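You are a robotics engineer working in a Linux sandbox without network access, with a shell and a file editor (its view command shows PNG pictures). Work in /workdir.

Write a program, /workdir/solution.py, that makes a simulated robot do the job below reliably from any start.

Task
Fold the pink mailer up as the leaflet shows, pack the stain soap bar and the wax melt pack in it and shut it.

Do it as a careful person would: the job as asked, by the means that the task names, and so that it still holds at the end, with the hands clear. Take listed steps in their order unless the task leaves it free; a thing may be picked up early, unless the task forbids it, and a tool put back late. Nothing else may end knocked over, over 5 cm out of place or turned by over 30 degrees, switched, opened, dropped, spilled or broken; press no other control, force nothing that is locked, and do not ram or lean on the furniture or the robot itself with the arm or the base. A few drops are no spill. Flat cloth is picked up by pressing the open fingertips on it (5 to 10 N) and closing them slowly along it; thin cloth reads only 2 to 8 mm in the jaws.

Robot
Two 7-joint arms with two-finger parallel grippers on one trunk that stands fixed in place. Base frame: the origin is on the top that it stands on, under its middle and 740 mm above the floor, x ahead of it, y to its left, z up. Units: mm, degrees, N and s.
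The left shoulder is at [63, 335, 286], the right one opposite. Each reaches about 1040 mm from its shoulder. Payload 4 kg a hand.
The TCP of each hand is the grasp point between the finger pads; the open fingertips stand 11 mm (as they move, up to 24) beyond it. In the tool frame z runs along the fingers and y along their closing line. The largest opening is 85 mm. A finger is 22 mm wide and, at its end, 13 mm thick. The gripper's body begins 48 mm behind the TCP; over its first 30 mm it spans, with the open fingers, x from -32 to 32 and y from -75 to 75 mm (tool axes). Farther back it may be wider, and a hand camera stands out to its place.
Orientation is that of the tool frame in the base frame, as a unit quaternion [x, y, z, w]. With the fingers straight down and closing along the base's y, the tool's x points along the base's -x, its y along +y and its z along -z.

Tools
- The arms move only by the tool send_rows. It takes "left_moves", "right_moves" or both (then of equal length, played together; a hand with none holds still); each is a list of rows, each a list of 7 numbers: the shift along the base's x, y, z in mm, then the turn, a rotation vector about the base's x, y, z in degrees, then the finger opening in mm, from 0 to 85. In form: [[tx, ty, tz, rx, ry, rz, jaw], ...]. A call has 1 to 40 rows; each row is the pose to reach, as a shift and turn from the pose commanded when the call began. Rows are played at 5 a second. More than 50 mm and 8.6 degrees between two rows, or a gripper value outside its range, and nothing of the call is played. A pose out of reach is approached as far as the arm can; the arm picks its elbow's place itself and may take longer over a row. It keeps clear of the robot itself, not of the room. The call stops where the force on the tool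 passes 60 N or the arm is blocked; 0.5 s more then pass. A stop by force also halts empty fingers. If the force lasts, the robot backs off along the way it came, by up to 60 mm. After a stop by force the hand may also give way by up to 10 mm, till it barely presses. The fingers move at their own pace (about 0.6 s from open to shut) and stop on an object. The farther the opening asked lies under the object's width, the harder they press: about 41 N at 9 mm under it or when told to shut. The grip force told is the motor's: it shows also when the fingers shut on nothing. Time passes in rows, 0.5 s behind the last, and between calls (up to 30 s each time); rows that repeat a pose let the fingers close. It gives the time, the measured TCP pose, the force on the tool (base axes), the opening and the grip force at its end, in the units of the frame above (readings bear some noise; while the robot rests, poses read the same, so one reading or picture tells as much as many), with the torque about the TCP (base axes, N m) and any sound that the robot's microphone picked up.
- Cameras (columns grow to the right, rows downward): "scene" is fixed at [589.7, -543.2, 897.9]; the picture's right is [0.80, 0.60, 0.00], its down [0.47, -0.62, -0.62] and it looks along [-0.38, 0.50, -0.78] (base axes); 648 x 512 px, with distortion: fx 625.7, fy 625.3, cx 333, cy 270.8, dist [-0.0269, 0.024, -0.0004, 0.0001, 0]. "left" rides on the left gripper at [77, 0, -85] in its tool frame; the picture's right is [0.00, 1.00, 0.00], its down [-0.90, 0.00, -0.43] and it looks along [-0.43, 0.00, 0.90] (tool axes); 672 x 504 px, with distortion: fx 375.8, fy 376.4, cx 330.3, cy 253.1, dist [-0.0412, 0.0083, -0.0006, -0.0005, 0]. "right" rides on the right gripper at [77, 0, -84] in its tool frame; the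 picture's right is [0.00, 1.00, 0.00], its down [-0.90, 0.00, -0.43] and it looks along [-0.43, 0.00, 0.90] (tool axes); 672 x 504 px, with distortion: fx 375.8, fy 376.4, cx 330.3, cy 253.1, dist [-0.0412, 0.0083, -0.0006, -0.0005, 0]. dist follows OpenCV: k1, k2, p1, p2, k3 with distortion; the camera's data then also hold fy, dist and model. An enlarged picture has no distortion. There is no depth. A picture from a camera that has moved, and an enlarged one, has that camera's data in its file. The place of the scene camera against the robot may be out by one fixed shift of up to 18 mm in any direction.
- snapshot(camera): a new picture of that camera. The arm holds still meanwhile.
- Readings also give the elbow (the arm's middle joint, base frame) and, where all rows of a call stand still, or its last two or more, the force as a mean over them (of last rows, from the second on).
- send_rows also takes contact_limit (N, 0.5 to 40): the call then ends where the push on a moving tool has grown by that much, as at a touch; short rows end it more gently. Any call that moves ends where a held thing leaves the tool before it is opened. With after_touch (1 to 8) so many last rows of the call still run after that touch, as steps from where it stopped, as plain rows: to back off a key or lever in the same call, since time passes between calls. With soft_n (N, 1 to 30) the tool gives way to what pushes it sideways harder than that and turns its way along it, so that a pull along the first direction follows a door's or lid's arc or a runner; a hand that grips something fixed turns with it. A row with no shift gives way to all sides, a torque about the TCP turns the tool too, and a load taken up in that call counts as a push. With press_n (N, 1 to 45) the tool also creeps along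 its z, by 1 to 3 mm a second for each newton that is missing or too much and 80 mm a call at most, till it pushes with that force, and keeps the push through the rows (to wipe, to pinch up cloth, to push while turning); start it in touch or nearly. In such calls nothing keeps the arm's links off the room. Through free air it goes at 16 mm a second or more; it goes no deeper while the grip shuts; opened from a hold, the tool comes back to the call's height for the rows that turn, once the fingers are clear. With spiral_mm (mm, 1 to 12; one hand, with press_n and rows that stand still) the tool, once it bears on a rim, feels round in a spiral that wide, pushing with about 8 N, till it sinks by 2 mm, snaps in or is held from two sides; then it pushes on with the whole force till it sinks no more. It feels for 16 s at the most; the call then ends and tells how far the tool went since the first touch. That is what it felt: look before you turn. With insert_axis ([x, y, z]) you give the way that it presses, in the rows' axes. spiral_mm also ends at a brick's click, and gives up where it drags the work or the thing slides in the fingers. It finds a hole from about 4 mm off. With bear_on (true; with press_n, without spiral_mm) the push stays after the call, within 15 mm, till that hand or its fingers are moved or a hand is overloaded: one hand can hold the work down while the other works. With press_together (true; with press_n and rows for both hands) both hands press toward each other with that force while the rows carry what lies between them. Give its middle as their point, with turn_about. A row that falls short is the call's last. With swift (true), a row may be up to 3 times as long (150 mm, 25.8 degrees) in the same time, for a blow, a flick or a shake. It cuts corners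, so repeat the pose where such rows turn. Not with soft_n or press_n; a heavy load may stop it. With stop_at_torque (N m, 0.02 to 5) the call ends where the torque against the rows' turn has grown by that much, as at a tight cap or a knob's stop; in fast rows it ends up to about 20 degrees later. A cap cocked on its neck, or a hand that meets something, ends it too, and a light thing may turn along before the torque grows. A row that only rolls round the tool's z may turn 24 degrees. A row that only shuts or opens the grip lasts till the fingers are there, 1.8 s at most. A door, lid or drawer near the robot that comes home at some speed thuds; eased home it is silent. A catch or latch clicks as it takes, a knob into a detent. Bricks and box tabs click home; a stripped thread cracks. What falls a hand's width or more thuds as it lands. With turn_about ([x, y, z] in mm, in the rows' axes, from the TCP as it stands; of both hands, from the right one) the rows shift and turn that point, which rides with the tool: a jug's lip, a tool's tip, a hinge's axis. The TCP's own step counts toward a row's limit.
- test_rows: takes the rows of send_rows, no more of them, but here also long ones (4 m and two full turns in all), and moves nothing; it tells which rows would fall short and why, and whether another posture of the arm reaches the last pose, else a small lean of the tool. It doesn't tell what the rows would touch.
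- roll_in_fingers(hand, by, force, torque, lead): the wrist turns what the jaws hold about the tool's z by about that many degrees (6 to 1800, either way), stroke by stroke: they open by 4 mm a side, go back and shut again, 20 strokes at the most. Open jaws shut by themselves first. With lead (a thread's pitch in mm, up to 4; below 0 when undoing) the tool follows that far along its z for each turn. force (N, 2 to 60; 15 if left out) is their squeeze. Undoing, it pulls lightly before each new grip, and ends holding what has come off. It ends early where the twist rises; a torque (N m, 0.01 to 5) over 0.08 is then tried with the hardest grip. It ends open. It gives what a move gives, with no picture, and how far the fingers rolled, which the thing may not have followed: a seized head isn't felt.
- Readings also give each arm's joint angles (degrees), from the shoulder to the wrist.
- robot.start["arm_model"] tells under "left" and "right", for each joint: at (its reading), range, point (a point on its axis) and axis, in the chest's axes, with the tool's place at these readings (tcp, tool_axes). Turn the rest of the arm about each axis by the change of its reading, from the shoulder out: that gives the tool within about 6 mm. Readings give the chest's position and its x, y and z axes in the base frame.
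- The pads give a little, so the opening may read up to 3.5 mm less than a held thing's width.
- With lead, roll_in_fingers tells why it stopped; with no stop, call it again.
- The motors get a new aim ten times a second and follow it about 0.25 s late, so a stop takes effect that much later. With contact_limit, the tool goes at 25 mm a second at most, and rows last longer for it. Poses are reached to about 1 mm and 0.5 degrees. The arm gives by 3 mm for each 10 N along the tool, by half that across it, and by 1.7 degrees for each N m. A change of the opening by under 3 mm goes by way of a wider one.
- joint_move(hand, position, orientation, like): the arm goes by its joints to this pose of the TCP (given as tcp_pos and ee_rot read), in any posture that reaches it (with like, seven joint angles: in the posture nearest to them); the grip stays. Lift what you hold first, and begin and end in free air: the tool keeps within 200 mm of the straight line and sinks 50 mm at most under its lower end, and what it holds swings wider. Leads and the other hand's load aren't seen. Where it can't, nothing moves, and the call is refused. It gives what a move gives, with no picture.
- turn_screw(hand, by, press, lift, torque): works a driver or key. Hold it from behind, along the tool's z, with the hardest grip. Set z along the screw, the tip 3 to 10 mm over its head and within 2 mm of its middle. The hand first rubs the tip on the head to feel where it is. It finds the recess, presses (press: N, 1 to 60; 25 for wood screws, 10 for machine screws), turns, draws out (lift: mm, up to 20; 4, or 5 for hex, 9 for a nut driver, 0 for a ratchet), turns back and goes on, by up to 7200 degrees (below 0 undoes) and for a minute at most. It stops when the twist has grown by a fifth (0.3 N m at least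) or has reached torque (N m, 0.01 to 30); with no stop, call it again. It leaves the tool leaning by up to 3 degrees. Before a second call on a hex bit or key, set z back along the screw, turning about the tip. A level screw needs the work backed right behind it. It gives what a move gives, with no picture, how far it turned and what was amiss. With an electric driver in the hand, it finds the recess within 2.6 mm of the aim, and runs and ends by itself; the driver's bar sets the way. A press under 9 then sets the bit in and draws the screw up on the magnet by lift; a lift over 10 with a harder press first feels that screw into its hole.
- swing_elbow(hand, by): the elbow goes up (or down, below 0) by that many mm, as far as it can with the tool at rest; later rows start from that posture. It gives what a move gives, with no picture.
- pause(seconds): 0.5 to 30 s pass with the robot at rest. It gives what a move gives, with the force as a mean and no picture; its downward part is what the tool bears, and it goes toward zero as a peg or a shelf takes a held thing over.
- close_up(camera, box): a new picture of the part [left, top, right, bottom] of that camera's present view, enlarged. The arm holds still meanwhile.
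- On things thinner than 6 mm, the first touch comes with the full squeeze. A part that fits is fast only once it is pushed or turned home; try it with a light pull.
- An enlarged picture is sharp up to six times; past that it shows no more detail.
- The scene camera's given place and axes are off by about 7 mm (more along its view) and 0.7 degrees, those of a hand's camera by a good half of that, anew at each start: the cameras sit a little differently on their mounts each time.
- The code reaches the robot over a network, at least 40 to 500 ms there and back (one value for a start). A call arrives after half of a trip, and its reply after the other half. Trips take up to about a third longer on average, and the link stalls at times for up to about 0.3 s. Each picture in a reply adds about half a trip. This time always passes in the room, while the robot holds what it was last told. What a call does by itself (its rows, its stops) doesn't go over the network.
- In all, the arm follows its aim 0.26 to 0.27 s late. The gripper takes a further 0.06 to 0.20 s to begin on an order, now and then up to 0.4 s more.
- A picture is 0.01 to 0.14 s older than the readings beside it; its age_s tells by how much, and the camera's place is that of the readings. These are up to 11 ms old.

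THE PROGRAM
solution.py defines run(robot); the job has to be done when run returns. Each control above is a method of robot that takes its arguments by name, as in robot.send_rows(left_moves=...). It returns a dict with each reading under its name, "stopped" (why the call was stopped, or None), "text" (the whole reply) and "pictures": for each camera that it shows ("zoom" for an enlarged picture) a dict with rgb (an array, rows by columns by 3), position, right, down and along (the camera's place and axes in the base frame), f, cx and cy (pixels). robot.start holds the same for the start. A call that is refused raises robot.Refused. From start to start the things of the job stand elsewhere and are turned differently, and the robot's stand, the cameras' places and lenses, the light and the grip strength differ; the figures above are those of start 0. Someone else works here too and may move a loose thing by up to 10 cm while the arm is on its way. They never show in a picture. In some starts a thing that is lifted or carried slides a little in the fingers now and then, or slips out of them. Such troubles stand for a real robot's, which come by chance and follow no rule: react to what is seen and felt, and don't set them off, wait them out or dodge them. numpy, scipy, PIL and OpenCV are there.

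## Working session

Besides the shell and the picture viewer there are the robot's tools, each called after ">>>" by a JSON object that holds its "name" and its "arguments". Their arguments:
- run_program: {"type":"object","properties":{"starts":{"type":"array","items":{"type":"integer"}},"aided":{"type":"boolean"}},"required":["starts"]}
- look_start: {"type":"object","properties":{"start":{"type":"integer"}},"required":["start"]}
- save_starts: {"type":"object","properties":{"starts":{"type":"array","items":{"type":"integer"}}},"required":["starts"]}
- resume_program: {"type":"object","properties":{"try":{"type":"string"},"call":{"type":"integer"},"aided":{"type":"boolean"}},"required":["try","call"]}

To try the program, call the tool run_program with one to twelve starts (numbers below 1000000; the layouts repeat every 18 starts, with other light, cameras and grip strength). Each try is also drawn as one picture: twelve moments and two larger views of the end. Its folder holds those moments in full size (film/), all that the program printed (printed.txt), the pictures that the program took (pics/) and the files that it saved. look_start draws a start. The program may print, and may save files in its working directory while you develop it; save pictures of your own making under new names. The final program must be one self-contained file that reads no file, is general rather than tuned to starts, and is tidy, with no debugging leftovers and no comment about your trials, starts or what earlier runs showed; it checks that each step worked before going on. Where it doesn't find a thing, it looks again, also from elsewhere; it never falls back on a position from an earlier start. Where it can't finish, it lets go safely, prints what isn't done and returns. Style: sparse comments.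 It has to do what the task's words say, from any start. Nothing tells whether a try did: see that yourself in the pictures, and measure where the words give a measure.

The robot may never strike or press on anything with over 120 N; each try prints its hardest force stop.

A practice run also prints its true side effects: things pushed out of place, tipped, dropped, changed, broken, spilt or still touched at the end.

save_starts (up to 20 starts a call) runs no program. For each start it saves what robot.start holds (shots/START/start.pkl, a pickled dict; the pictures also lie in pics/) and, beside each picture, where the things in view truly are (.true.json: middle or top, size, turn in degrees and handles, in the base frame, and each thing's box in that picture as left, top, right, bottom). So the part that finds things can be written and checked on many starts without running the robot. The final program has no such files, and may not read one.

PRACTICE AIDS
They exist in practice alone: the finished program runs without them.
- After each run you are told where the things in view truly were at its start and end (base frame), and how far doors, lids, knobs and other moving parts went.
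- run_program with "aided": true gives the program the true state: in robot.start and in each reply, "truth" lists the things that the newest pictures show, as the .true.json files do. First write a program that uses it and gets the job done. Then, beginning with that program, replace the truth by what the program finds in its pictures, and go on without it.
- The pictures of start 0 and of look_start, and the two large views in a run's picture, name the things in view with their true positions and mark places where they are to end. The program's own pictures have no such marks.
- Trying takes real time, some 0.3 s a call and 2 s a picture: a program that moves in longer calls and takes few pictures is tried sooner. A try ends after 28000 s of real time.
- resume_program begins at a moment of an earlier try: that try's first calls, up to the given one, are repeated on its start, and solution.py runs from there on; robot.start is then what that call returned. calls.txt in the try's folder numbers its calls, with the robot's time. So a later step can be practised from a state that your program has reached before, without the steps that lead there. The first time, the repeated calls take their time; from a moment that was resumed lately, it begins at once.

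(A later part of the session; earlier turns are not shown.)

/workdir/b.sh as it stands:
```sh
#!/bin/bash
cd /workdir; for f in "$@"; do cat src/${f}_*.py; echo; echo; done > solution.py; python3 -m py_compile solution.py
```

```bash
cd /workdir && cat src/e_job.py
```

```text
# ---------------------------------------------------------------- the job

IN_FRONT = np.array([300, 0, 90])
AROUND = [(560, 330), (80, 520), (120, 150), (380, 680)]
GOOD_DOUBT = np.r_[10, 10, 12, 0, 0, 0, 0]


def apart(a, b):
    """How far two places differ, a degree counting as three mm."""
    difference = (np.asarray(a) - b)[..., :3]
    return norm(difference[..., :2]) + 3 * np.abs(wrap(difference[..., 2]))


class Job:
    def __init__(self, robot):
        self.arms, self.eyes = Arms(robot), Eyes()
        self.mailer = Thing("pink mailer", "pink", mailer_panels(), 3)
        self.goods = [block("stain soap bar", "green", 85, 50, 19), block("wax melt pack", "purple", 90, 50, 20)]
        self.planner = Planner(self.arms, [self.mailer, *self.goods])
        self.hands = left, right = [Hand(name, self.planner) for name in HANDS]
        left.other, right.other = right, left
        self.stations, self.swept, self.carrier, self.creased, self.packed = {}, NOTHING, None, set(), []

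    # ------------------------------------------------------------ looking

    def picture(self, camera):
        shot = self.arms.call("snapshot", camera=camera)["pictures"][camera]
        return Picture(camera, shot, joined(STAND, *map(self.arms.body, HANDS)))

    def watch(self, hand, spot, height=300, roll=None):
        """Takes a hand to where its camera looks down on this spot."""
        def wish(x, y, z, heading, turned):
            miss = vec(x, y) - (0.35 * z - 45)[:, None] * vec(cos(heading), sin(heading)) - spot[:2]
            return norm(miss) ** 2 / 40 + (z - height) ** 2 / 8 + (0 if roll is None else (turned - roll) ** 2 / 5)

        goal = self.planner.free_pose(hand, wish, joined(self.planner.standing(), self.arms.body(OTHER[hand])))
        self.planner.travel(hand, goal, goal[0][2])
        self.arms.tidy(hand)

    def survey(self):
        """Maps the room, finds the three things, and finds from the flat mailer how the cameras sit."""
        def scan(hand):
            pictures.append(self.picture(hand))
            p, R, jaw = self.arms.aim[hand]
            steps = [(p + shift * R[:, 1], R, jaw) for shift in (50, -50)]
            self.arms.go({hand: [max(steps, key=lambda pose: self.planner.spare(hand, pose, self.arms.body(OTHER[hand])))]}, rest=1)
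            clouds.append((stereo(pictures[-1], self.picture(hand)), pictures[-1].position))

        clouds, visited = [(NOTHING[0], UP)], joined(*map(self.arms.body, HANDS))
        self.planner.room = Room(clouds, visited)
        for spots in ([None, *AROUND[:2]], AROUND[::-1]):
            pictures = []
            for spot in spots:
                for hand in HANDS:
                    if spot:
                        self.watch(hand, np.array(spot) * [1, SIGN[hand]], 320)
                    scan(hand)
                pictures.append(self.picture("scene"))
                self.planner.room = Room(clouds, visited)
            self.eyes.spot(self.mailer, pictures)
            middle = self.mailer.frame.world(vec(0, 50, 0))
            for hand in sorted(HANDS, key=lambda h: SIGN[h] * middle[1]):
                waiting = self.arms.aim[hand]
                for roll in (100, 0, -100):
                    self.watch(hand, middle, 290, roll * SIGN[hand])
                    scan(hand)
                self.planner.travel(hand, waiting, 290)
            self.eyes.spot(self.mailer, pictures)
            if self.eyes.refine(self.mailer, pictures, np.r_[20, 20, 5, 0 * self.mailer.state[3:]], True)[0] > 0.8:
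                break
        else:
            raise Failed("the pink mailer was not found")
        for good in self.goods:
            if not self.find(good, pictures):
                self.seek(good)
        self.planner.room = Room(clouds, visited, joined(*[thing.balls() for thing in self.planner.things]))

    def find(self, good, pictures, nearby=False):
        if nearby:
            self.eyes.match(good, pictures, GOOD_DOUBT)
        else:
            self.eyes.spot(good, pictures)
        share, doubt = self.eyes.refine(good, pictures, GOOD_DOUBT)
        return share > 0.6 and doubt[:2].max() < 4

    def seek(self, good):
        """Looks for a good from above where it was last, and then all around."""
        for spot in [good.state[:2].copy(), *[np.array([x, s * y]) for x, y in AROUND for s in (1, -1)]]:
            hand = "left" if spot[1] > 0 else "right"
            self.watch(hand, spot, 240)
            if self.find(good, [self.picture(camera) for camera in CAMERAS]):
                return
        raise Failed(f"the {good.name} was not found")

    def look(self, folds=()):
        """Finds the mailer again. folds are the angles that the last step should have left."""
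        mailer, folds = self.mailer, dict(folds)
        before, expected = mailer.state, mailer.per_panel(folds, mailer.state)
        springy = {panel: 3 for panel in ("front", "back", "lid", "flap", "left wing", "right wing") if mailer[panel]}
        doubt = mailer.per_panel({**springy, **dict.fromkeys(folds, 12)}, np.r_[8, 8, 3, 0 * before[3:]])
        for attempt in range(4):
            pictures, mailer.state = [self.picture(camera) for camera in CAMERAS], expected
            if attempt:
                self.eyes.match(mailer, pictures, np.r_[40, 40, 10, doubt[3:]], before)
            self.eyes.match(mailer, pictures, doubt, before)
            share, left = self.eyes.refine(mailer, pictures, doubt)
            if share > 0.72 - 0.05 * attempt and left[:2].max() < 2:
                return pictures
            free = [hand for hand in self.hands if not hand.hold and self.arms.state[hand.name + "_grasp_force"] < 5 and hand.pose[0][2] > 80]
            if attempt and free:
                self.watch(free[attempt % len(free)].name, mailer.frame.origin, 280)
        raise Failed("the pink mailer was not recognised")

    # ------------------------------------------------------------ placing the mailer

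    def card(self, *shapes):
        flat = 0 * self.mailer.state
        return thinned((np.array([self.mailer.outline(self.mailer.per_panel(shape, flat)) for shape in shapes]), np.array(5.0)), 28)

    def loose_goods(self):
        return joined(NOTHING, *[good.balls() for good in self.goods if good not in self.packed])

    def roles(self, places, step):
        """The cost of a step at these places with either hand leading."""
        leading, other = STEP_POSES[step]
        costs = self.planner.strain(places, stacked(leading))
        return costs + (costs if other is leading else self.planner.strain(places, stacked(other)))[::-1]

    def leader(self, step, place=None):
        return self.hands[self.roles([self.mailer.state[:3] if place is None else place], step).argmin()]

    def station_cost(self, name):
        steps, shapes, rests = STATIONS[name]
        card = self.card(*shapes)
        return lambda places: self.planner.crowding(places, card, rests) + sum(self.roles(places, step).min(0) for step in steps)

    def plan_front(self):
        """Where and with which hand the front wall is lifted, the finger's poses at its edge, and the other hand's hold."""
        def cost(hand, points):
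            places, (heading, u, hold_u, hold_heading, *lean) = points[:, :3], points[:, 3:].T
            frames, at = Frame(*places.T), front_edge(u, heading)
            first, last = (frames.place(at(*spot), hand.side) for spot in ((70, 0), (-16, 26)))
            hold = frames.place(tip(hold_u, 25, 3, hold_heading, lean), -hand.side)
            a, b = arm_balls(hand.name, last), arm_balls(hand.other.name, hold)
            between = (norm(a[0][:, :, None] - b[0][:, None]) - a[1][:, None] - b[1]).min((1, 2))
            spares = [planner.spare(hand.name, first), planner.spare(hand.name, last), planner.spare(hand.other.name, hold)]
            return (squeeze(np.array(spares)).sum(0) + 3 * squeeze(between, 12) + planner.crowding(places, wall, rests)
                    + 3 * np.maximum(planner.crowding(places, blank, rests) - planner.crowding([here], blank, rests), 0)
                    + 10 * squeeze(20 - np.abs(np.abs(u) - 50), 0) + (u + hold_u) ** 2 / 60 + norm(vec(*lean)) ** 2 / 8
                    + squeeze(planner.room.support(first[0]), 10) / 10 + 1.5 * apart(places, here))

        planner, here, rests = self.planner, self.mailer.state[:3], [(0, 25)]
        blank, wall = self.card({}), self.card({"front": 60}, {"front": 110})
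        wall = tuple(part[wall[0][:, 2] > 10] for part in wall)
        for shifts in ([0], range(-140, 141, 70)):
            starts = grid(shifts, shifts, shifts, (-90, 90), (-40, 40), [0], (80, -100), (-12, 12), [12]) * [1, 1, 0.5, *[1] * 6]
            spread = np.r_[np.array([25, 25, 8]) * (len(shifts) > 1), 0, 15, 20, 35, 6, 5]
            plans = [(*search(lambda points: cost(hand, points), starts + np.r_[here, [0] * 6], spread, 14), hand) for hand in self.hands]
            (*place, heading, u, hold_u, hold_heading, lean_u, lean_v), least, hand = min(plans, key=lambda plan: plan[1])
            if least < 500:
                break
        return np.array(place), hand, front_edge(u, heading), tip(hold_u, 25, 3, hold_heading, (lean_u, lean_v))

    def plan_carry(self, start, station, shape, avoid):
        """The hand, the heading of its pinch on the front wall, and the mailer's way to this station."""
        goal, plans = self.stations[station], []
        wanted = self.carrier or (self.leader("back", goal), 180)
        for hand, heading in [wanted, *[option for option in product(self.hands, (180, 0)) if option != wanted]]:
            grip = front_pinch(heading)(0, 6, 0)
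            path, cost = self.planner.slide({hand.name: grip}, start, goal, self.card({**shape, "front": 90}), [(0, 65)], avoid)
            plans.append((cost + 200 * bool(plans), hand, heading, path))
            if plans[0][0] < 300:
                break
        return min(plans, key=lambda plan: plan[0])[1:]

    def plan(self):
        """Chooses the stations, and notes what the card and the hands will sweep on the way."""
        places, near = grid(range(230, 480, 35), range(-400, 401, 40), range(20, 170, 18)), IN_FRONT
        for name in ("fold", "tilt", "shut"):
            cost = self.station_cost(name)
            self.stations[name] = search(lambda x: cost(x) + 0.7 * apart(x, near), np.r_[places, [near]], (20, 25, 8), 16)[0]
            near = self.stations["fold"]
        start, bodies = self.plan_front()[0], [self.mailer.balls()]
        for name, shape in (("tilt", {}), ("fold", {"back": 55}), ("shut", TRAY)):
            steps, shapes, _ = STATIONS[name]
            hand, heading, path = self.plan_carry(start, name, shape, NOTHING)
            frames, start, card = Frame(*columns(path)), self.stations[name], self.card(shape)
            bodies += [(frames.world(card[0]), card[1]), hand_balls(frames.place(front_pinch(heading)(14, 6, 70), hand.side))]
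            poses = stacked([pose for step in steps for role in STEP_POSES[step] for pose in role])
            bodies += [hand_balls(Frame(*start).place(poses, side)) for side in (1, -1)]
        self.swept = joined(*map(thinned, bodies))

    def drag(self, goal):
        """Draws the flat mailer toward this place under two fingertips, which slip on it by about a third."""
        here = self.mailer.state[:3]
        way = np.r_[goal[:2] - here[:2], wrap(goal[2] - here[2])]
        path = here + way * np.linspace(0, min(1.4, 150 / apart(goal, here)), 8)[:, None]
        options = grid((-170, -60, 0, 60, 170), (0, 90, 180, 240), range(0, 360, 45))
        options = options[(np.abs(options[:, 0]) < 100) | (options[:, 1] == 0)]
        u, v, heading = options.T
        frames = Frame(*columns(path))
        costs = [(squeeze(self.planner.spare(hand, frames.place(tip(u, v, 3, heading)))) + squeeze(self.planner.room.support(frames.world(vec(u, v, 0))))).max(0)
                 for hand in HANDS]
        span = options[:, None, :2] - options[:, :2]
        crossed = apply(self.mailer.frame.axes[:2, :2], span)[..., 1] < 0
        best = np.unravel_index((costs[0][:, None] + costs[1] + squeeze(norm(span), 250) / 12 + 1e4 * crossed).argmin(), crossed.shape)
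        grips = {hand: tip(*options[k, :2], 3, options[k, 2]) for hand, k in zip(HANDS, best)}
        for hand, grip in grips.items():
            self.planner.make_way(OTHER[hand], arm_balls(hand, self.mailer.frame.place(grip)))
            self.planner.travel(hand, raised(self.mailer.frame.place(grip), 10), 100)
        for places, by, step in ((path[:1], -7, 6), (path, -7, 8), (path[-1:], 100, 25)):
            paths = {hand: [reachable(hand, Frame(*place).place(raised(grip, by))) for place in places] for hand, grip in grips.items()}
            require(not self.arms.go(paths, step, rest=1), "the mailer could not be drawn clear")
        self.mailer.state[:3] = path[5]
        self.look()

    def take(self, hand, heading):
        """Pinches the front wall with this hand."""
        if self.carrier != (hand, heading):
            self.release()
            self.planner.make_way(hand.other.name, arm_balls(hand.name, hand.world(front_pinch(heading)(14, 12, 70))))
            pinch_wall(hand, front_pinch(heading), 100)
            self.carrier = hand, heading
            self.look({"front": 90})

    def release(self):
        if self.carrier:
            hand, self.carrier = self.carrier[0], None
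            hand.grip(85)
            hand.move(raised(hand.aim, 90))
            self.look({"front": 86 if self.mailer["left outer"] > 80 else 55})

    def bring(self, station):
        """Carries the mailer to this station by its front wall, unless it lies well enough where it is."""
        cost = self.station_cost(station)([self.mailer.state[:3], self.stations[station]])
        if cost[0] < cost[1] + 150 and gap(self.mailer.balls(), self.loose_goods()) > 10:
            return
        shape = {panel: self.mailer[panel] for panel in list(self.mailer.index)[1:]}
        hand, heading, path = self.plan_carry(self.mailer.state[:3], station, shape, self.loose_goods())
        self.take(hand, heading)
        path += (self.mailer.state[:3] - path[0]) * np.linspace(1, 0, len(path))[:, None]
        poses, card = Frame(*path.T).place(hand.aim, hand.side), self.card(shape)
        self.planner.make_way(hand.other.name, joined(thinned(arm_balls(hand.name, poses)), thinned((Frame(*columns(path)).world(card[0]), card[1]))))
        trouble = self.arms.go({hand.name: unstacked(reachable(hand.name, poses))}, step=40)
        self.mailer.state[:3] = min(path, key=lambda place: norm(Frame(*place).place(front_pinch(heading)(0, 6, 0), hand.side)[0] - self.arms.pose(hand.name)[0]))
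        require(not trouble and hand.pinches(), "the mailer was lost on its way")
        self.look()

    # ------------------------------------------------------------ moving the goods

    def grasp_costs(self, places, grips, avoid):
        poses = opened(Frame(*columns(places)).place(grips), 78)
        return np.array([squeeze(self.planner.spare(hand, poses, avoid)) + squeeze(self.planner.spare(hand, raised(poses, 55), avoid))
                         + norm(poses[0] - SHOULDER[hand]) / 5 for hand in HANDS])

    def plan_grasp(self, good, box=None):
        """The cost, the hand, its grip in the good's frame and its lean; with the box's state, for a grip that can be lowered into it."""
        way, lean, aside = grid((0, 180), *((range(-30, 36, 5), (-8, 0, 8)) if box is None else (range(10, 26, 5), [0]))).T
        grips = tip(0, 0, 9 + np.abs(aside) / 3, way, (lean * cos(way), aside), 50)
        avoid = joined(self.planner.standing(good, self.mailer), self.mailer.balls(box))
        costs = self.grasp_costs(good.state[:3], grips, tuple(part[avoid[0][:, 2] > 8] for part in avoid)) + (lean - 18) ** 2 / 10 + aside ** 2
        h, k = np.unravel_index(costs.argmin(), costs.shape)
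        return costs[h, k], self.hands[h], (grips[0][k], grips[1][k], 0), lean[k]

    def pick(self, good, packing):
        for _ in range(3):
            _, hand, grip, lean = self.plan_grasp(good, self.mailer.state if packing else None)
            planned, above = good.state.copy(), opened(raised(good.frame.place(grip), 55), 78)
            self.planner.make_way(hand.other.name, arm_balls(hand.name, above))
            self.planner.travel(hand.name, above, 90)
            if not self.find(good, [self.picture(hand.name), self.picture("scene")], nearby=True):
                good.state = planned
                self.seek(good)
            elif apart(good.state, planned) < 40:
                break
        else:
            raise Failed(f"the {good.name} did not stay in its place")
        pose = hand.mailer.frame.seen_from(opened(good.frame.place(grip), 78), hand.side)
        hand.move(raised(pose, 40), pose, step=15)
        hand.grip(0)
        hand.move(raised(hand.aim, 35), carrying=True)
        require(hand.carries(), f"the {good.name} was not caught")
        return hand, grip, lean

    def park(self, good):
        """Sets a good down out of the way, where it can be picked up for packing."""
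        def cost(places):
            down = self.grasp_costs(places, stacked([grip]), standing)[HANDS.index(hand.name), :, 0]
            up = self.grasp_costs(places, later, joined(others, tray)).min((0, 2))
            near = gap((vec(*places.T[:2], 10)[:, None], np.array([50.0])), joined(self.swept, others))
            return down + up + 2 * squeeze(near, 45) + self.planner.crowding(places, shape, [(45, 45), (-45, -45), (45, -45), (-45, 45)]) + norm(places[:, :2] - good.state[:2]) / 4

        hand, grip, _ = self.pick(good, False)
        standing, others = self.planner.standing(good), self.planner.standing(good, self.mailer)
        tray, shape = self.mailer.balls(self.finished_tray()), good.balls(np.r_[0, 0, 0, good.state[3:]])
        later = tip(0, 0, 9, np.array([0, 180]), (np.array([18, -18]), 0), 50)
        place = search(cost, grid(range(0, 600, 50), range(-700, 701, 50), range(0, 360, 60)), (30, 30, 25))[0]
        pose = Frame(*place).place(grip)
        self.planner.travel(hand.name, raised(pose, 30), 50, load=good)
        good.state[:3] = place
        self.set_down(hand, hand.mailer.frame.seen_from(raised(pose, -1), hand.side), 75, 55)
        require(self.find(good, [self.picture(hand.name), self.picture("scene")], nearby=True), f"the {good.name} was lost")

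    def set_down(self, hand, pose, jaw, then_up):
        require(hand.carries(), "a good slid out of the fingers")
        hand.move(raised(pose, 26), carrying=True)
        self.arms.go({hand.name: [hand.world(pose)]}, step=5, rest=1, carrying=True, contact_limit=12)
        hand.grip(jaw)
        hand.move(raised(hand.aim, then_up))

    def finished_tray(self):
        return self.mailer.per_panel(TRAY, np.r_[self.stations["shut"], 0 * self.mailer.state[3:]])

    def clear(self, good):
        if gap(good.balls(), self.swept) < 20 or self.plan_grasp(good, self.finished_tray())[0] > 500:
            self.park(good)

    def inside(self, good):
        u, v, _ = self.mailer.frame.local(good.frame.origin)
        return abs(u) < 80 and abs(v) < 50

    def pack(self, good):
        if self.inside(good):
            return
        if self.plan_grasp(good, self.mailer.state)[0] > 700:
            self.park(good)
        hand, _, lean = self.pick(good, True)
        side = -np.sign(self.mailer.frame.local(self.packed[0].frame.origin)[0]) * hand.side if self.packed else 1
        self.planner.make_way(hand.other.name, arm_balls(hand.name, hand.world(in_slot(side, 105, lean))))
        hand.travel(in_slot(side, 105, lean), 100, load=good)
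        good.state[:3] = *hand.world(in_slot(side, 14, 0))[0][:2], self.mailer.state[2] + 90
        self.look()
        hand.move(in_slot(side, 105, lean), carrying=True)
        self.set_down(hand, in_slot(side, 14, lean), 57, 100)
        require(self.find(good, self.look(), nearby=True) and self.inside(good), f"the {good.name} is not in the mailer")

    # ------------------------------------------------------------ the leaflet's steps

    def raise_front(self):
        for _ in range(8):
            place, hand, at, hold = self.plan_front()
            if apart(place, self.mailer.state[:3]) > 1:
                self.drag(place)
                continue
            self.planner.make_way(hand.name, arm_balls(hand.other.name, hand.other.world(raised(hold, 60))))
            hand.other.travel(raised(hold, 60), 120)
            hand.travel(at(90, 80), 120)
            self.look()
            if apart(place, self.mailer.state[:3]) < 25:
                break
        else:
            raise Failed("the mailer could not be put where its front wall is in reach")
        hand.other.bear(hold, 35, 0, (0, -8))
        if self.mailer["front"] < 12:
            lift_edge(hand, at, 62, 0, (16, 19))
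        push_over(hand, at, 62, 16)
        hand.other.lift(90)

    def raise_back(self):
        self.bring("tilt")
        hand = self.leader("back")
        self.take(hand, 180)
        tilt_floor(hand)

    def hold_strip(self, hand):
        """This hand holds its side's strip down; the other lets go and looks on."""
        hand.bear(STRIP_HOLD, 38, 120)
        self.release()
        if hand.other.hold:
            hand.other.lift()
        hand.other.travel(LOOKOUT, 100)
        self.look()

    def square_walls(self):
        self.bring("fold")
        if self.carrier:
            self.hold_strip(self.carrier[0].other)
        hand = self.leader("walls")
        if not hand.other.hold:
            self.hold_strip(hand.other)
        if self.mailer["back"] < 66:
            overbend_back(hand)
        overbend_front(hand)
        hand.travel(LOOKOUT, 100)

    def turn_ears(self, hand):
        if not hand.other.hold:
            self.hold_strip(hand.other)
        fold_ears(hand)
        hand.travel(LOOKOUT, 100)

    def first_side(self, hand):
        if hand not in self.creased:
            hand.other.bear(FLOOR_HOLD, 35, pull=(-6, 0))
            if hand.hold:
                hand.lift()
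            hand.travel(LOOKOUT, 100)
            self.look()
            crease_side(hand)
            self.creased.add(hand)
            hand.other.lift(90)
            self.look({f"{hand.name} outer": 45, f"{hand.name} top": 45, f"{hand.name} inner": 8})
            clamp_walls(hand.other)
            self.look({"front": 88, "back": 88})
            free_side(hand)
        else:
            hand.travel(tip(215, 0, 135, -90, (20, -5), 55), 135)
            clamp_walls(hand.other)
        self.lock_side(hand)
        hand.other.lift(50)
        hand.other.travel(LOOKOUT, 100)

    def second_side(self, hand):
        if hand not in self.creased:
            hand.other.bear(WALL_HOLD, 32, 85)
            flatten_ears(hand)
            hand.other.bear(INNER_HOLD, 35, 85, (-6, 0))
            hand.travel(LOOKOUT, 100)
            self.look({f"{hand.name} {wall} ear": 90 for wall in ("front", "back")})
            crease_side(hand)
            self.creased.add(hand)
            free_side(hand)
        else:
            hand.travel(tip(215, 0, 135, -90, (20, -5), 55), 135)
        hand.other.bear(WALL_HOLD, 25, 85)
        self.look({f"{hand.name} outer": 10, f"{hand.name} top": 30, f"{hand.name} inner": 20})
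        self.lock_side(hand)
        for each in self.hands:
            each.lift(60)
        for each in self.hands:
            each.travel(LOOKOUT, 100)

    def lock_side(self, hand):
        require(roll_side(hand) or roll_side(hand), "the tabs of a side did not click home")
        self.mailer.state = self.mailer.per_panel({f"{hand.name} {panel}": TRAY[panel.split()[-1]] for panel in (
            "outer", "top", "inner", "front ear", "back ear")}, self.mailer.state)
        hand.bear(WALL_HOLD, 32, 85)

    def place_tray(self):
        self.bring("shut")
        self.release()

    def hold_corner(self, hand):
        if not hand.hold:
            if hand.other.hold:
                hand.other.lift(50)
            hand.bear(CORNER_HOLD, 25)
            hand.other.travel(tip(200, -40, 180, -90, (6, -10)), 100)
            self.look()

    def bend_wing(self, hand):
        self.hold_corner(hand.other)
        fold_wing(hand)
        hand.move(tip(190, -40, 200, -90, (6, -10)))

    def bend_flap(self, hand):
        self.hold_corner(hand.other)
        fold_flap(hand)
        hand.other.lift(50)
        hand.other.move(tip(190, -50, 120, -90, (8, -20)))

    def shut(self):
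        tuck_wings(self.hands)
        self.look({"lid": 52, "wing": 88})
        tuck_flap(self.leader("tuck"))
        for hand in self.hands:
            hand.travel(tip(200, -20, 160, -90, (10, -10)), 160)
        self.arms.call("pause", seconds=3)

    # ------------------------------------------------------------ the whole

    def let_go(self):
        """Opens the fingers where they hold something and draws both hands up."""
        self.carrier = None
        for hand in HANDS:
            p, R, jaw = self.arms.pose(hand)
            if jaw > 40 and self.arms.state[hand + "_grasp_force"] > 5 and self.planner.room.support(p) > 30:
                self.arms.go({hand: [(p * [1, 1, 0] + 20 * UP, R, 0)]}, step=5, carrying=True, contact_limit=8)
                p, R, jaw = self.arms.pose(hand)
            jaw = min(jaw + 20, 85) if jaw > 1.5 else 0
            self.arms.go({hand: [(p, R, jaw)]}, rest=1)
            back = p - 40 * R[:, 2], R, jaw
            self.arms.go({hand: [reachable(hand, pose) for pose in (back, raised(back, max(120 - back[0][2], 0)))]}, step=15)
        for hand in self.hands:
            hand.hold, hand.strain = None, np.zeros(3)

    def fold(self, step, folds, slack, *args):
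        """Repeats a step till its panels stand within slack of these angles."""
        for _ in range(3):
            try:
                step(*args)
                self.look(folds)
                if all(self.mailer[panel] > angle - slack for panel, angle in folds.items()):
                    return
                trouble = Failed("the card sprang back")
            except Failed as failure:
                trouble = failure
                self.let_go()
                self.look({panel: (self.mailer[panel] + angle) / 2 for panel, angle in folds.items()})
        raise trouble

    def handle(self, step, good):
        for tries_left in (3, 2, 1, 0):
            try:
                return step(good)
            except Failed:
                if not tries_left:
                    raise
                self.let_go()
                self.look()
                self.seek(good)

    def steps(self):
        """Does the job, and names each part before it begins."""
        yield "finding the things"
        self.survey()
        self.plan()
        yield "making room for the mailer"
        for good in self.goods:
            self.handle(self.clear, good)
        yield "raising the front and the back wall"
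        self.fold(self.raise_front, {"front": 52}, 16)
        self.fold(self.raise_back, {"back": 55}, 17)
        self.fold(self.square_walls, {"front": 75, "back": 75}, 11)
        yield "turning the ears in"
        first = self.leader("walls")
        for hand in (first, first.other):
            self.fold(self.turn_ears, {f"{hand.name} {wall} ear": 68 for wall in ("front", "back")}, 22, hand)
        yield "rolling the side walls"
        for step, hand in ((self.first_side, first), (self.second_side, first.other)):
            self.fold(step, {f"{hand.name} outer": 90, "front": 86, "back": 86}, 12, hand)
        yield "packing the goods"
        self.fold(self.place_tray, {}, 0)
        for good in self.goods:
            self.handle(self.pack, good)
            self.packed.append(good)
            self.planner.things.remove(good)
        yield "folding the wings and the tuck flap"
        self.fold(self.place_tray, {}, 0)
        last = self.leader("flap")
        for hand in (last.other, last):
            self.fold(self.bend_wing, {f"{hand.name} wing": 51}, 20, hand)
        self.fold(self.bend_flap, {"flap": 47, "lid": 7}, 20, last)
        yield "shutting the lid"
        self.fold(self.shut, {"lid": 90, "flap": 88, "back": 90}, 8)


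def run(robot):
    job, part = Job(robot), None
    try:
        for part in job.steps():
            print(part)
        print("The mailer is packed and shut.")
    except (Failed, robot.Refused) as trouble:
        job.let_go()
        print(f"Not done from {part} on: {trouble}.")
```

```bash
cd /workdir && cat src/w_dbg.py && cat dev/fake.py && cat dev/vis.py && cat /tmp/r.py && cat lg.sh && ls /tmp/room*.pkl
```

```text
import pickle
from PIL import Image


SHORT = {"front wall": "F", "back wall": "B", "left front ear": "lfe", "right front ear": "rfe", "left back ear": "lbe", "right back ear": "rbe",
         "left outer wall": "lo", "right outer wall": "ro", "left wall top": "lt", "right wall top": "rt", "left inner wall": "li", "right inner wall": "ri",
         "left lid wing": "lw", "right lid wing": "rw", "lid": "L", "tuck flap": "T"}


class Dbg(Arms):
    def __init__(s, robot):
        s.log = open("log.txt", "w"); s.calls = 0; s.truth = robot.start.get("truth"); s.scene = robot.start["pictures"].get("scene") if "pictures" in robot.start else None
        s.last = {}; s.F = None
        super().__init__(robot)
    def say(s, *a):
        print(*a, file=s.log); s.log.flush()
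    def call(s, name, **kw):
        r = super().call(name, **kw)
        if name != "test_rows": s.calls += 1
        if "truth" in r: s.truth = r["truth"]
        s.reply = r
        for l in r.get('text','').split('\n'):
            if re.search('heard', l): s.say('   SOUND', s.calls, l)
        return r
    def go(s, paths, **kw):
        t = super().go(paths, **kw); r = s.state
        F = s.frame() if s.truth else Frame(0, 0, 0)
        for h, p in paths.items():
            pos, R, _ = s.pose(h); tp = F.local(pos + R[:, 2] * tip_depth(s.pose(h)[2]))
            s.say(f"#{s.calls} t{r['clock']:.0f} {h[0]} tip{tp.round().astype(int).tolist()} e{((pos - p[-1][0]) @ F.axes).round(1).tolist()} F{(s.force(h) @ F.axes).round(1).tolist()} w{r[h+'_grip_width']} q{[round(a) for a in r[h+'_joint angles']]}".replace(", ", ","), s.changes())
        extra = [l[:170] for l in r["text"].split("\n") if not l.startswith(("left_", "right_", "clock", "chest", "stops so far", "heard")) and "joints allow" not in l and l.strip()]
        if extra: s.say("   ", extra)
        return t
    def angles(s):
        return {SHORT.get(t["name"][12:], t["name"][12:]): t["now"] for t in s.truth or [] if "now" in t}
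    def changes(s):
        a = s.angles(); c = {k: v for k, v in a.items() if abs(v - s.last.get(k, 0)) > 1.5}; s.last.update(c)
        return " ".join(f"{k}={v:.0f}" for k, v in c.items())
    def thing(s, name):
        return next((t for t in s.truth if t["name"] == name), None)
    def frame(s):
        t = {x["name"].replace("pink mailer ", ""): x for x in s.truth}
        if "pink mailer" not in t: return s.F or Frame(0, 0, 0)
        known = {"front wall": (0, -59), "back wall": (0, 59), "left outer wall": (-98, 0), "right outer wall": (98, 0)}
        c, yaw = np.array([*t["pink mailer"]["centre"][:2], 0.0]), t["pink mailer"]["yaw"]
        ax = [bearing(t[n]["axis"]) + d for n, d in (("back wall", 0), ("front wall", 180), ("left outer wall", -90), ("right outer wall", 90)) if n in t]
        if ax: yaw = yaw + 0.5 * np.mean(wrap(np.array(ax) - yaw))
        cs = [c] + [np.array([*t[n]["pivot"][:2], 0]) - rotz(yaw) @ np.array([*k, 0]) for n, k in known.items() if n in t]
        s.F = Frame(*np.mean(cs, 0)[:2], yaw)
        return s.F


import time, traceback, os
Arms, _Job = Dbg, Job
ABBR = lambda k: "".join(w[0] for w in k.split()).replace("f", "T") if k == "flap" else {"front": "F", "back": "B", "lid": "L"}.get(k) or {"l": "r", "r": "l"}[k[0]] + "".join(w[0] for w in k.split()[1:])


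def _overlay(E, things, P):
    im = P.rgb.copy()
    for thing in things:
        px = P.project(thing.outline(thing.state, P.position), E.mount(P))[0]
        for q in np.clip(px, -999, 9999): cv2.circle(im, tuple(np.int32(q)), 0, (255, 255, 255))
        e = E.edges(thing, P, 3)
        if e:
            for k, n, o in zip(e[0], e[1], e[3]): cv2.circle(im, tuple(np.int32(px[k] * 8)), 12, (0, 255, 0) if np.isfinite(o) else (0, 0, 255), -1, shift=3)
    return cv2.resize(im, (560, 420), interpolation=cv2.INTER_AREA)


class Job(_Job):
    def __init__(s, robot):
        super().__init__(robot); s.say = s.arms.say; s.shots = []; refine = s.eyes.refine; route = s.planner.route
        def logged(thing, pictures, doubt, calibrate=False):
            q, left = refine(thing, pictures, doubt, calibrate); g = s.arms; e = ""
            if g.truth and g.thing(thing.name):
                t = g.thing(thing.name); F = g.frame() if thing is s.mailer else Frame(*t["centre"][:2], t["yaw"])
                e = f"err{F.local(thing.frame.origin)[:2].round(1).tolist()} {wrap(2 * (thing.state[2] - F.yaw)) / 2:.1f} tilt{t.get('tilt')}"
            tr = g.angles() if g.truth else {}
            folds = " ".join(f"{ABBR(k)}={thing[k]:.0f}" + (f"/{tr[ABBR(k)]:.0f}" if ABBR(k) in tr else "") for k in list(thing.index)[1:] if doubt[thing.index[k]] > 5) if thing is s.mailer else ""
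            s.say(f"  == #{g.calls} {thing.colour} {thing.state[:3].round().astype(int).tolist()} q{q:.2f} s{left[:2].max():.1f} {e} {folds}".replace(", ", ","))
            cv2.imwrite(f"fit_{g.calls:03d}_{thing.colour}.jpg", np.hstack([_overlay(s.eyes, [thing], P) for P in pictures[-3:]])[..., ::-1])
            if q < 0.75 and not calibrate: pickle.dump((thing.state, doubt, s.eyes.mounts, [{k: v for k, v in vars(P).items() if k != "fields"} for P in pictures[-3:]]), open(f"bad_{g.calls:03d}.pkl", "wb"))
            return q, left
        def routed(hand, goal, height, avoid, load=None):
            t = time.process_time(); path, spare = route(hand, goal, height, avoid, load); t = time.process_time() - t
            if t > 0.12 or spare < 0: s.say(f"   route {hand[0]} spare {spare:.0f} rows {len(path)} top {max(p[0][2] for p in path):.0f} cpu {t:.1f}")
            return path, spare
        s.eyes.refine, s.planner.route = logged, routed
    def keep(s):
        d = {k: getattr(s, k) for k in ("stations", "swept")}
        d.update(states=[t.state for t in (s.mailer, *s.goods)], mounts=s.eyes.mounts, carrier=s.carrier and (s.carrier[0].name, s.carrier[1]), creased=[h.name for h in s.creased], packed=len(s.packed),
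                 holds=[(next((k for k, v in globals().items() if v is h.hold and k.endswith("_HOLD")), None), h.strain) for h in s.hands], aim=s.arms.aim)
        pickle.dump(d, open(f"state_{s.arms.calls:03d}.pkl", "wb"))
    def plan(s):
        r = s.planner.room; pickle.dump((r.edge, np.float16(r.field), [t.state for t in (s.mailer, *s.goods)], s.arms.aim), open("room.pkl", "wb"))
        t = time.process_time(); super().plan()
        s.say("PLAN cpu", round(t), round(time.process_time() - t), {k: (v.round().tolist(), round(float(s.station_cost(k)([v])[0]))) for k, v in s.stations.items()})
    def let_go(s):
        s.say("LETGO", traceback.format_exc().strip().split("\n")[-1]); super().let_go()
    def fold(s, step, folds, slack, *args):
        def logged(*a):
            s.say("######", step.__name__, [h.name for h in a], s.arms.calls); s.keep(); step(*a)
        super().fold(logged, folds, slack, *args)
    def handle(s, step, good):
        def logged(g):
            s.say("######", step.__name__, g.name, s.arms.calls); s.keep(); step(g)
        super().handle(logged, good)


def run(robot):
    job, part = Job(robot), None
    try:
        for part in job.steps():
            if part == STOP: return
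        print("DONE", job.arms.calls, round(job.arms.state["clock"]), "cpu", round(time.process_time())); job.say("DONE")
    except (Failed, robot.Refused) as trouble:
        job.say("FAILED", traceback.format_exc()[-900:]); job.let_go(); print(f"Not done from {part} on: {trouble}.")
    except Exception:
        job.say("CRASH", traceback.format_exc()); print("CRASH", traceback.format_exc()[-300:])


STOP = None
"""Dry run: a robot that follows its rows exactly, with the looks stubbed. usage: fake.py LAYOUT [room.pkl]"""
import sys, os, pickle, json, glob, copy
n = int(sys.argv[1]); os.makedirs(f'/tmp/fake/{n}', exist_ok=True); os.chdir(f'/tmp/fake/{n}')
__name__ = '__main__'
exec(open('/workdir/solution.py').read())
class Fake:
    class Refused(Exception): pass
    def __init__(s, n):
        s.start = pickle.load(open(f'/workdir/shots/{n}/start.pkl', 'rb')); s.T = {}
        for f in glob.glob(f'/workdir/shots/{n}/pics/*.true.json'):
            d = json.load(open(f)); s.T.update({t['name']: t for t in (d if isinstance(d, list) else d.get('things', d))})
        s.s = dict(s.start); s.n = 0
    def reply(s):
        s.s['stopped'] = None; s.s['text'] = 'heard: click'; return copy.copy(s.s)
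    def send_rows(s, **kw):
        s.n += 1; P = {}
        for h in HANDS:
            rows = kw.get(h + '_moves'); p, R, j = J.arms.aim[h]
            if not rows: P[h] = [(p, R, j)] * 40; continue
            assert len(rows) <= 40
            a = np.array([[0] * 7] + rows); assert (np.linalg.norm(np.diff(a[:, :3], axis=0), axis=1) <= 50).all(); assert 0 <= a[:, 6].min() and a[:, 6].max() <= 85
            P[h] = [(p + r[:3], turn(r[3:6]) @ R, r[6]) for r in a[1:]]
            p, R, j = P[h][-1]
            s.s[h + '_tcp_pos'], s.s[h + '_ee_rot'], s.s[h + '_grip_width'] = p, Rotation.from_matrix(R).as_quat(), max(j, 3)
            s.s[h + '_joint angles'] = posture(h, P[h][-1]); s.s[h + '_elbow'] = upright_elbow(h, P[h][-1])
            Q = stacked(P[h]); d = norm(wrist(h, Q)); q7 = posture(h, Q)[:, 6]; c, r = arm_balls(h, Q); cl = J.planner.room.clearance((c[:, :-3], r[:-3])).min()
            if d.min() < 241 or d.max() > 716 or np.abs(q7).max() > 172 or cl < 0: print(f'  {s.n} {h[0]} d {d.min():.0f}..{d.max():.0f} q7 {np.abs(q7).max():.0f} room {cl:.0f}', who())
        m = min(gap(arm_balls('left', a), arm_balls('right', b)) for a, b in zip(P['left'], P['right']))
        if m < -3: print(' ', s.n, 'gap', round(m), who())
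        s.s['clock'] += 0.5 + 0.2 * max(len(kw.get(h + '_moves') or []) for h in HANDS)
        return s.reply()
    def swing_elbow(s, **k): return s.reply()
    def pause(s, seconds): return s.reply()
def who(): return [f.name for f in traceback.extract_stack() if f.name not in ('go', 'call', 'send_rows', 'who', 'move', 'logged', 'fold', 'steps', 'run', '<module>', 'handle')][-3:]
class Ten(np.ndarray):
    def __matmul__(s, o): return 10.0
Hand.force = property(lambda s: np.array([0, 0, 10.]).view(Ten)); Hand.carries = lambda s: True
def survey(s):
    global J; J = s
    if len(sys.argv) > 2:
        room = Room.__new__(Room); room.edge, f, states, aim = pickle.load(open(sys.argv[2], 'rb')); room.field = np.float32(f)
        for t, st in zip(s.planner.things, states): t.state = st
        for h in HANDS: s.arms.aim[h] = aim[h]; R.s.update({h + '_tcp_pos': aim[h][0], h + '_ee_rot': Rotation.from_matrix(aim[h][1]).as_quat(), h + '_joint angles': posture(h, aim[h]), h + '_elbow': upright_elbow(h, aim[h])}); s.arms.state = R.reply()
    else:
        for t in s.planner.things: t.state[:3] = *R.T[t.name]['centre'][:2], R.T[t.name]['yaw']
        k = {1: 1, 17: 1, 7: 7, 6: 6, 11: 14, 14: 14}.get(n)
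        if k: room = pickle.load(open(f'/tmp/room{k}.pkl', 'rb'))[0]
        else:
            tb = grid(range(-100, 336 if n in (8, 12) else 376, 6), range(-700, 700, 6), [0]); fl = grid(range(200, 1500, 12), range(-1500, 1500, 12), [-740])
            room = Room([(tb, UP), (fl, np.array([400, 0, 740.]))], joined(*map(s.arms.body, HANDS)), joined(*[t.balls() for t in s.planner.things]))
        s.planner.room = room
def look(s, folds=()): s.mailer.state = s.mailer.per_panel(dict(folds), s.mailer.state)
Job.survey, Job.look, Job.picture, Job.find = survey, look, lambda s, c: None, lambda *a, **k: True
_say = Dbg.say
def say(s, *a):
    _say(s, *a)
    if a[0] in ('PLAN cpu', 'LETGO', 'FAILED', 'CRASH'): print(*a)
Dbg.say = say
_park = Job.park
def park(s, g): a = g.state[:3].round(); _park(s, g); print('  park', g.colour, a, g.state[:3].round())
Job.park = park
_pc = Job.plan_carry
_slide = Planner.slide
def slide(s, *a): p, c = _slide(s, *a); SL.append(round(c)); return p, c
def pc(s, *a):
    global SL; SL = []; r = _pc(s, *a)
    if min(SL) > 250: print('  carry', a[1], r[0].name, r[1], SL)
    return r
Planner.slide, Job.plan_carry = slide, pc
R = Fake(n); print('==== layout', n); run(R)
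import pickle, time, sys, glob, os
for _f in ('a_core','b_see','c_plan'):
    if os.path.exists(f'/workdir/src/{_f}.py'): exec(open(f'/workdir/src/{_f}.py').read())
def body(d): return joined(STAND, *[arm_balls(h, d['poses'][h], np.array(d['elbow'][h])) for h in HANDS])
def survey(n):
    D=pickle.load(open(glob.glob(f'/workdir/runs/075_start{n}/survey.pkl')[0],'rb'))
    for d in D: d['P']=Picture(d['cam'],d['pic'],body(d))
    return D
def pairs(D):
    return [(a['P'],b['P']) for a in D for b in D if a['tag'].endswith('a') and b['tag']==a['tag'][:-1]+'b' and a['cam']==b['cam']]
def truths(D):
    return {t['name']:t for d in D for t in d['truth']}
def mont(ims,cols,name='m',w=None):
    if w: ims=[cv2.resize(i,(w,int(w*ims[0].shape[0]/ims[0].shape[1])),interpolation=cv2.INTER_AREA) for i in ims]
    while len(ims)%cols: ims=ims+[ims[0]*0]
    cv2.imwrite(f'/workdir/pics/{name}.png',np.vstack([np.hstack(ims[i:i+cols]) for i in range(0,len(ims),cols)])[...,::-1])
def topxy(P,s=4): return np.stack([(900-P[...,1])/s,(1000-P[...,0])/s],-1)
def true_frame(T):
    t={k.replace('pink mailer ',''):v for k,v in T.items()}
    known = {"front wall": (0, -59), "back wall": (0, 59), "left outer wall": (-98, 0), "right outer wall": (98, 0)}
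    c, yaw = np.array([*t["pink mailer"]["centre"][:2], 0.0]), t["pink mailer"]["yaw"]
    ax = [bearing(t[n]["axis"]) + d for n, d in (("back wall", 0), ("front wall", 180), ("left outer wall", -90), ("right outer wall", 90)) if n in t]
    if ax: yaw = yaw + 0.5 * np.mean(wrap(np.array(ax) - yaw))
    cs = [c] + [np.array([*t[n]["pivot"][:2], 0]) - rotz(yaw) @ np.array([*k, 0]) for n, k in known.items() if n in t]
    return np.array([*np.mean(cs,0)[:2],yaw])
def err(s,t): return np.r_[Frame(*t[:3]).local(vec(s[0],s[1],0))[:2],wrap(s[2]-t[2])].round(1)
def overlay(E,thing,P,reach=3):
    im=P.rgb.copy(); f=P.field(thing.colour); im[np.isnan(f)]//=2
    px=P.project(thing.outline(thing.state,P.position),E.mount(P))[0]
    for q in px: cv2.circle(im,tuple(np.int32(q)),0,(255,255,255))
    e=E.edges(thing,P,reach)
    if e:
        for k,n,o in zip(e[0],e[1],e[3]): cv2.circle(im,tuple(np.int32(px[k]*8)),14,(0,255,0) if np.isfinite(o) else (0,0,255),-1,shift=3)
    return cv2.resize(im,(672,504))
def looks(run):
    out=[]
    for f in sorted(glob.glob(f'/workdir/runs/{run}/look_*.pkl')):
        d=pickle.load(open(f,'rb')); d['name']=f.split('look_')[1][4:-4]; out.append(d)
    return out
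def pics_of(d): 
    b=body(d); return [Picture(c,p,b) for c,p in d['pics'].items()]
NAMES={'front wall':'front','back wall':'back','lid':'lid','tuck flap':'flap'}
for _a,_b in (('left','right'),('right','left')):
    NAMES.update({f'{_a} front ear':f'{_b} front ear',f'{_a} back ear':f'{_b} back ear',f'{_a} outer wall':f'{_b} outer',f'{_a} wall top':f'{_b} top',f'{_a} inner wall':f'{_b} inner',f'{_a} lid wing':f'{_b} wing'})
def true_folds(truth): return {NAMES[t['name'][12:]]:t['now'] for t in truth if 'now' in t and t['name'][12:] in NAMES}
def room_pic(R,z=60,s=3):
    im=np.zeros((125,167,3),np.uint8); im[...,1]=(R.edge>0)*70; f=R.field[:,:,int(z/12)]
    im[...,0]=(f<=0)*200; im[...,2]=(R.field[:,:,25]<=0)*200
    return np.ascontiguousarray(cv2.resize(im[::-1,::-1],None,fx=s,fy=s,interpolation=cv2.INTER_NEAREST))
def rp(P,s=3): return np.int32(np.stack([(998-P[...,1])/12*s,(1094-P[...,0])/12*s],-1))
exec(open('/workdir/dev/vis.py').read())
ims=[]
for n in (25,24,19,32,21):
    D=survey(n); E=Eyes(); M=Thing('mailer','pink',mailer_panels(),3); E.mounts,M.state=pickle.load(open(f'/tmp/cal{n}.pkl','rb')); T=truths(D); G=[]
    for name,col,dims in (('stain soap bar','green',(85,50,19)),('wax melt pack','purple',(90,50,20))):
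        g=block(name,col,*dims); g.state[:3]=np.r_[T[name]['centre'][:2],T[name]['yaw']]; G.append(g)
    t=time.time(); clouds=[(stereo(a,b),a.position) for a,b in pairs(D)]; t1=time.time()
    R=Room(clouds,joined(*[x.balls() for x in [M]+G]),joined(*[arm_balls(h,D[0]["poses"][h]) for h in HANDS])); print(n,t1-t,time.time()-t1,len(M.balls()[0]))
    pickle.dump((R,M,G,D[-1]['poses']),open(f'/tmp/room{n%18}.pkl','wb'))
    im=room_pic(R)
    for x in [M]+G:
        for q in rp(x.outline(x.state)): cv2.circle(im,tuple(q),0,(255,255,255))
    ims.append(im)
mont(ims,3)
#!/bin/bash
# lg.sh RUNGLOB [from-pattern] [n]
cd /workdir; D=$(ls -d runs/$1* | tail -1); echo $D
sed -n "/${2:-.}/,\$p" $D/log.txt | head -${3:-60} | sed -e "${Q:-s/ q\[[^]]*\]//}" -e 's/\.[0-9]\([],]\)/\1/g' -e 's/-0\([],]\)/0\1/g' -e 's/ e\[0,0,0\]//' -e 's/ F\[0,0,0\]//' -e 's/ tip/ /' | cut -c1-${W:-150}
/tmp/room1.pkl
/tmp/room14.pkl
/tmp/room3.pkl
/tmp/room6.pkl
/tmp/room7.pkl
```

```bash
cd /workdir && ./b.sh a b c d e w && time python3 dev/fake.py 9 && sed -n 1,75p /tmp/fake/9/log.txt | cut -c1-170; python3 - <<'E'
import pickle
s=pickle.load(open('/workdir/shots/9/start.pkl','rb'))
print(s['arm_model']['left']); print(s['left_joint angles'], s['right_joint angles'])
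E
```

```text
==== layout 9
PLAN cpu 6 6 {'fold': ([300.0, 0.0, 90.0], 0), 'tilt': ([359.0, -28.0, 96.0], 0), 'shut': ([284.0, 12.0, 91.0], 21)}
  1 l d 383..526 q7 176 room 15 ['park', 'pick', 'travel']
  park purple [  69. -220.  -32.] [   9. -204.  256.]
  31 l d 273..506 q7 180 room 55 ['bear', 'travel', 'travel']
  35 l d 271..279 q7 176 room 55 ['raise_back', 'tilt_floor', 'lift']
  37 gap -65 ['raise_back', 'tilt_floor']
  38 gap -65 ['bring', 'make_way', 'travel']
DONE 254 504 cpu 29
PLAN cpu 6 6 {'fold': ([300.0, 0.0, 90.0], 0), 'tilt': ([359.0, -28.0, 96.0], 0), 'shut': ([284.0, 12.0, 91.0], 21)}
###### clear stain soap bar 0
###### clear wax melt pack 0
   route l spare -7 rows 18 top 330 cpu 0.4
   SOUND 1 heard: click
#1 t4 l tip[67,-219,71] e[0.0,-0.0,0.0] F[-0.1,0.1,-0.3] w78.0 q[100,42,0,94,29,40,90] 
   SOUND 2 heard: click
#2 t5 l tip[67,-219,16] e[0.0,0.0,0.0] F[-0.1,0.1,-0.3] w78.0 q[100,48,0,95,34,34,84] 
   SOUND 3 heard: click
#3 t6 l tip[70,-221,6] e[0.0,0.0,0.0] F[-0.1,0.1,-0.3] w3 q[100,48,0,95,34,34,84] 
   SOUND 4 heard: click
#4 t7 l tip[70,-221,41] e[0.0,0.0,0.0] F[-0.1,0.1,-0.3] w3 q[100,44,0,95,31,38,88] 
   route l spare 15 rows 38 top 64 cpu 0.4
   SOUND 5 heard: click
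#5 t15 l tip[9,-205,36] e[-0.0,0.0,0.0] F[-0.1,0.1,-0.3] w3 q[93,38,0,110,-16,13,-154] 
   SOUND 6 heard: click
#6 t16 l tip[9,-205,31] e[0.0,0.0,0.0] F[-0.1,0.1,-0.3] w3 q[93,39,0,110,-17,12,-153] 
   SOUND 7 heard: click
#7 t18 l tip[9,-205,5] e[0.0,0.0,0.0] F[-0.1,0.1,-0.3] w3 q[93,42,0,111,-25,8,-146] 
   SOUND 8 heard: click
#8 t19 l tip[10,-202,14] e[0.0,0.0,0.0] F[-0.1,0.1,-0.3] w75.0 q[93,42,0,111,-25,8,-146] 
   SOUND 9 heard: click
#9 t20 l tip[10,-202,69] e[0.0,0.0,0.0] F[-0.1,0.1,-0.3] w75.0 q[93,35,0,109,-13,16,-158] 
###### raise_front [] 9
   SOUND 10 heard: click
#10 t23 l tip[286,-58,150] e[0.0,0.0,0.0] F[-0.1,0.1,-0.3] w3 q[60,27,0,98,0,56,-136] 
   route r spare 11 rows 16 top 242 cpu 0.4
   SOUND 11 heard: click
#11 t26 r tip[202,-1,63] e[-0.0,-0.0,0.0] F[-0.1,0.4,-0.6] w3 q[79,34,0,110,17,49,88] 
   SOUND 12 heard: click
#12 t30 l tip[373,-78,80] e[0.0,0.0,0.0] F[-0.1,0.1,-0.3] w3 q[53,40,0,89,0,51,-38] 
   SOUND 13 heard: click
#13 t31 r tip[202,-1,15] e[0.0,0.0,0.0] F[-0.1,0.4,-0.6] w3 q[79,40,0,112,19,42,85] 
   SOUND 14 heard: click
#14 t32 r tip[202,-1,-6] e[0.0,0.0,0.0] F[-0.1,0.4,-0.6] w3 q[79,42,0,112,21,39,83] 
   SOUND 15 heard: click
#15 t33 r tip[202,-1,-6] e[0.0,0.0,0.0] F[-0.1,0.4,-0.6] w3 q[79,42,0,112,21,39,83] 
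   SOUND 16 heard: click
#16 t35 r tip[208,-2,-6] e[0.0,0.0,0.0] F[-0.1,0.4,-0.6] w3 q[78,42,0,112,21,39,83] 
   SOUND 17 heard: click
#17 t36 l tip[354,-74,14] e[0.0,0.0,0.0] F[-0.1,0.1,-0.3] w3 q[54,45,0,95,0,41,-39] 
   SOUND 18 heard: click
#18 t38 l tip[340,-70,-3] e[0.0,0.0,0.0] F[-0.1,0.1,-0.3] w3 q[55,45,0,98,0,37,-40] 
   SOUND 19 heard: click
#19 t40 l tip[332,-68,19] e[0.0,0.0,0.0] F[-0.1,0.1,-0.3] w3 q[56,42,0,98,0,39,-41] 
   SOUND 20 heard: click
#20 t41 l tip[315,-63,44] e[0.0,0.0,0.0] F[-0.1,0.1,-0.3] w3 q[57,39,0,100,0,41,-42] 
   SOUND 21 heard: click
#21 t42 l tip[346,-71,56] e[0.0,0.0,0.0] F[-0.1,0.1,-0.3] w3 q[55,40,0,95,0,45,-40] 
   SOUND 22 heard: click
#22 t43 l tip[351,-73,2] e[0.0,0.0,-0.0] F[-0.1,0.1,-0.3] w3 q[54,46,0,96,0,39,-39] 
   SOUND 23 heard: click
#23 t47 l tip[270,-51,26] e[0.0,0.0,0.0] F[-0.1,0.1,-0.3] w3 q[61,38,0,108,0,35,-46] 
   SOUND 24 heard: click
#24 t48 l tip[331,-67,90] e[0.0,0.0,0.0] F[-0.1,0.1,-0.3] w3 q[56,35,0,95,0,49,-41] 
   SOUND 25 heard: click
#25 t50 r tip[202,-1,98] e[0.0,0.0,0.0] F[-0.1,0.4,-0.6] w3 q[79,30,0,108,16,55,90] 
###### raise_back [] 25
   SOUND 26 heard: click
#26 t52 l tip[423,9,150] e[0.0,0.0,0.0] F[-0.1,0.1,-0.3] w3 q[42,31,0,90,0,59,-25] 
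   SOUND 27 heard: click
#27 t56 r tip[292,-44,16] e[0.0,0.0,0.0] F[-0.1,0.4,-0.6] w70.0 q[51,35,0,121,0,24,24] 
   SOUND 28 heard: click
#28 t58 r tip[278,-40,10] e[0.0,0.0,0.0] F[-0.1,0.4,-0.6] w3 q[53,35,0,122,0,23,22] 
   SOUND 29 heard: click
#29 t59 l tip[447,94,180] e[0.0,0.0,0.0] F[-0.1,0.1,-0.3] w3 q[32,25,0,94,0,61,-15] 
   SOUND 30 heard: click
#30 t62 r tip[421,-51,10] e[0.0,0.0,0.0] F[-0.1,0.4,-0.6] w3 q[38,41,0,104,0,35,58] 
   route l spare 14 rows 21 top 204 cpu 0.4
   SOUND 31 heard: click
#31 t67 l tip[259,16,15] e[0.0,0.0,0.0] F[-0.1,0.1,-0.3] w3 q[76,35,0,140,-64,-22,153] 
   SOUND 32 heard: click
#32 t68 l tip[259,16,-3] e[0.0,0.0,0.0] F[-0.1,0.1,-0.3] w3 q[76,39,0,140,-56,-24,144] 
   SOUND 33 heard: click
#33 t69 l tip[259,16,-3] e[0.0,0.0,0.0] F[-0.1,0.1,-0.3] w3 q[76,39,0,140,-56,-24,144] 
{'at': [-46.18, 29.72, -79.76, 87.92, 29.28, 86.66, 146.06], 'range': [[-175.0, 175.0], [-126.0, 126.0], [-175.0, 175.0], [2.0, 145.0], [-175.0, 175.0], [-117.0, 117.0], [-175.0, 175.0]], 'point': [[60.0, 330.0, -128.3], [56.1, 333.7, 0.0], [123.8, 413.4, 182.7], [193.0, 483.9, 368.5], [362.8, 363.2, 359.9], [450.5, 304.1, 353.9], [450.7, 303.9, 186.4]], 'axis': [[0.0, 0.0, -1.0], [-0.7215, 0.6924, 0.0], [0.3433, 0.3577, 0.8684], [0.4635, 0.7397, -0.4879], [0.8288, -0.5566, -0.0566], [0.5576, 0.8301, 0.0004], [0.0016, -0.0006, -1.0]], 'slides': [False, False, False, False, False, False, False], 'tcp': [450.9, 303.8, 44.4], 'tool_axes': [[-1.0, -0.0009, -0.0016], [-0.0009, 1.0, -0.0006], [0.0016, -0.0006, -1.0]]}
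[-46.2, 29.7, -79.8, 87.9, 29.3, 86.7, 146.1] [-9.6, 33.6, -47.0, 83.7, 25.0, 73.4, 140.3]
real	0m28.797s
user	0m24.209s
sys	0m4.574s
```

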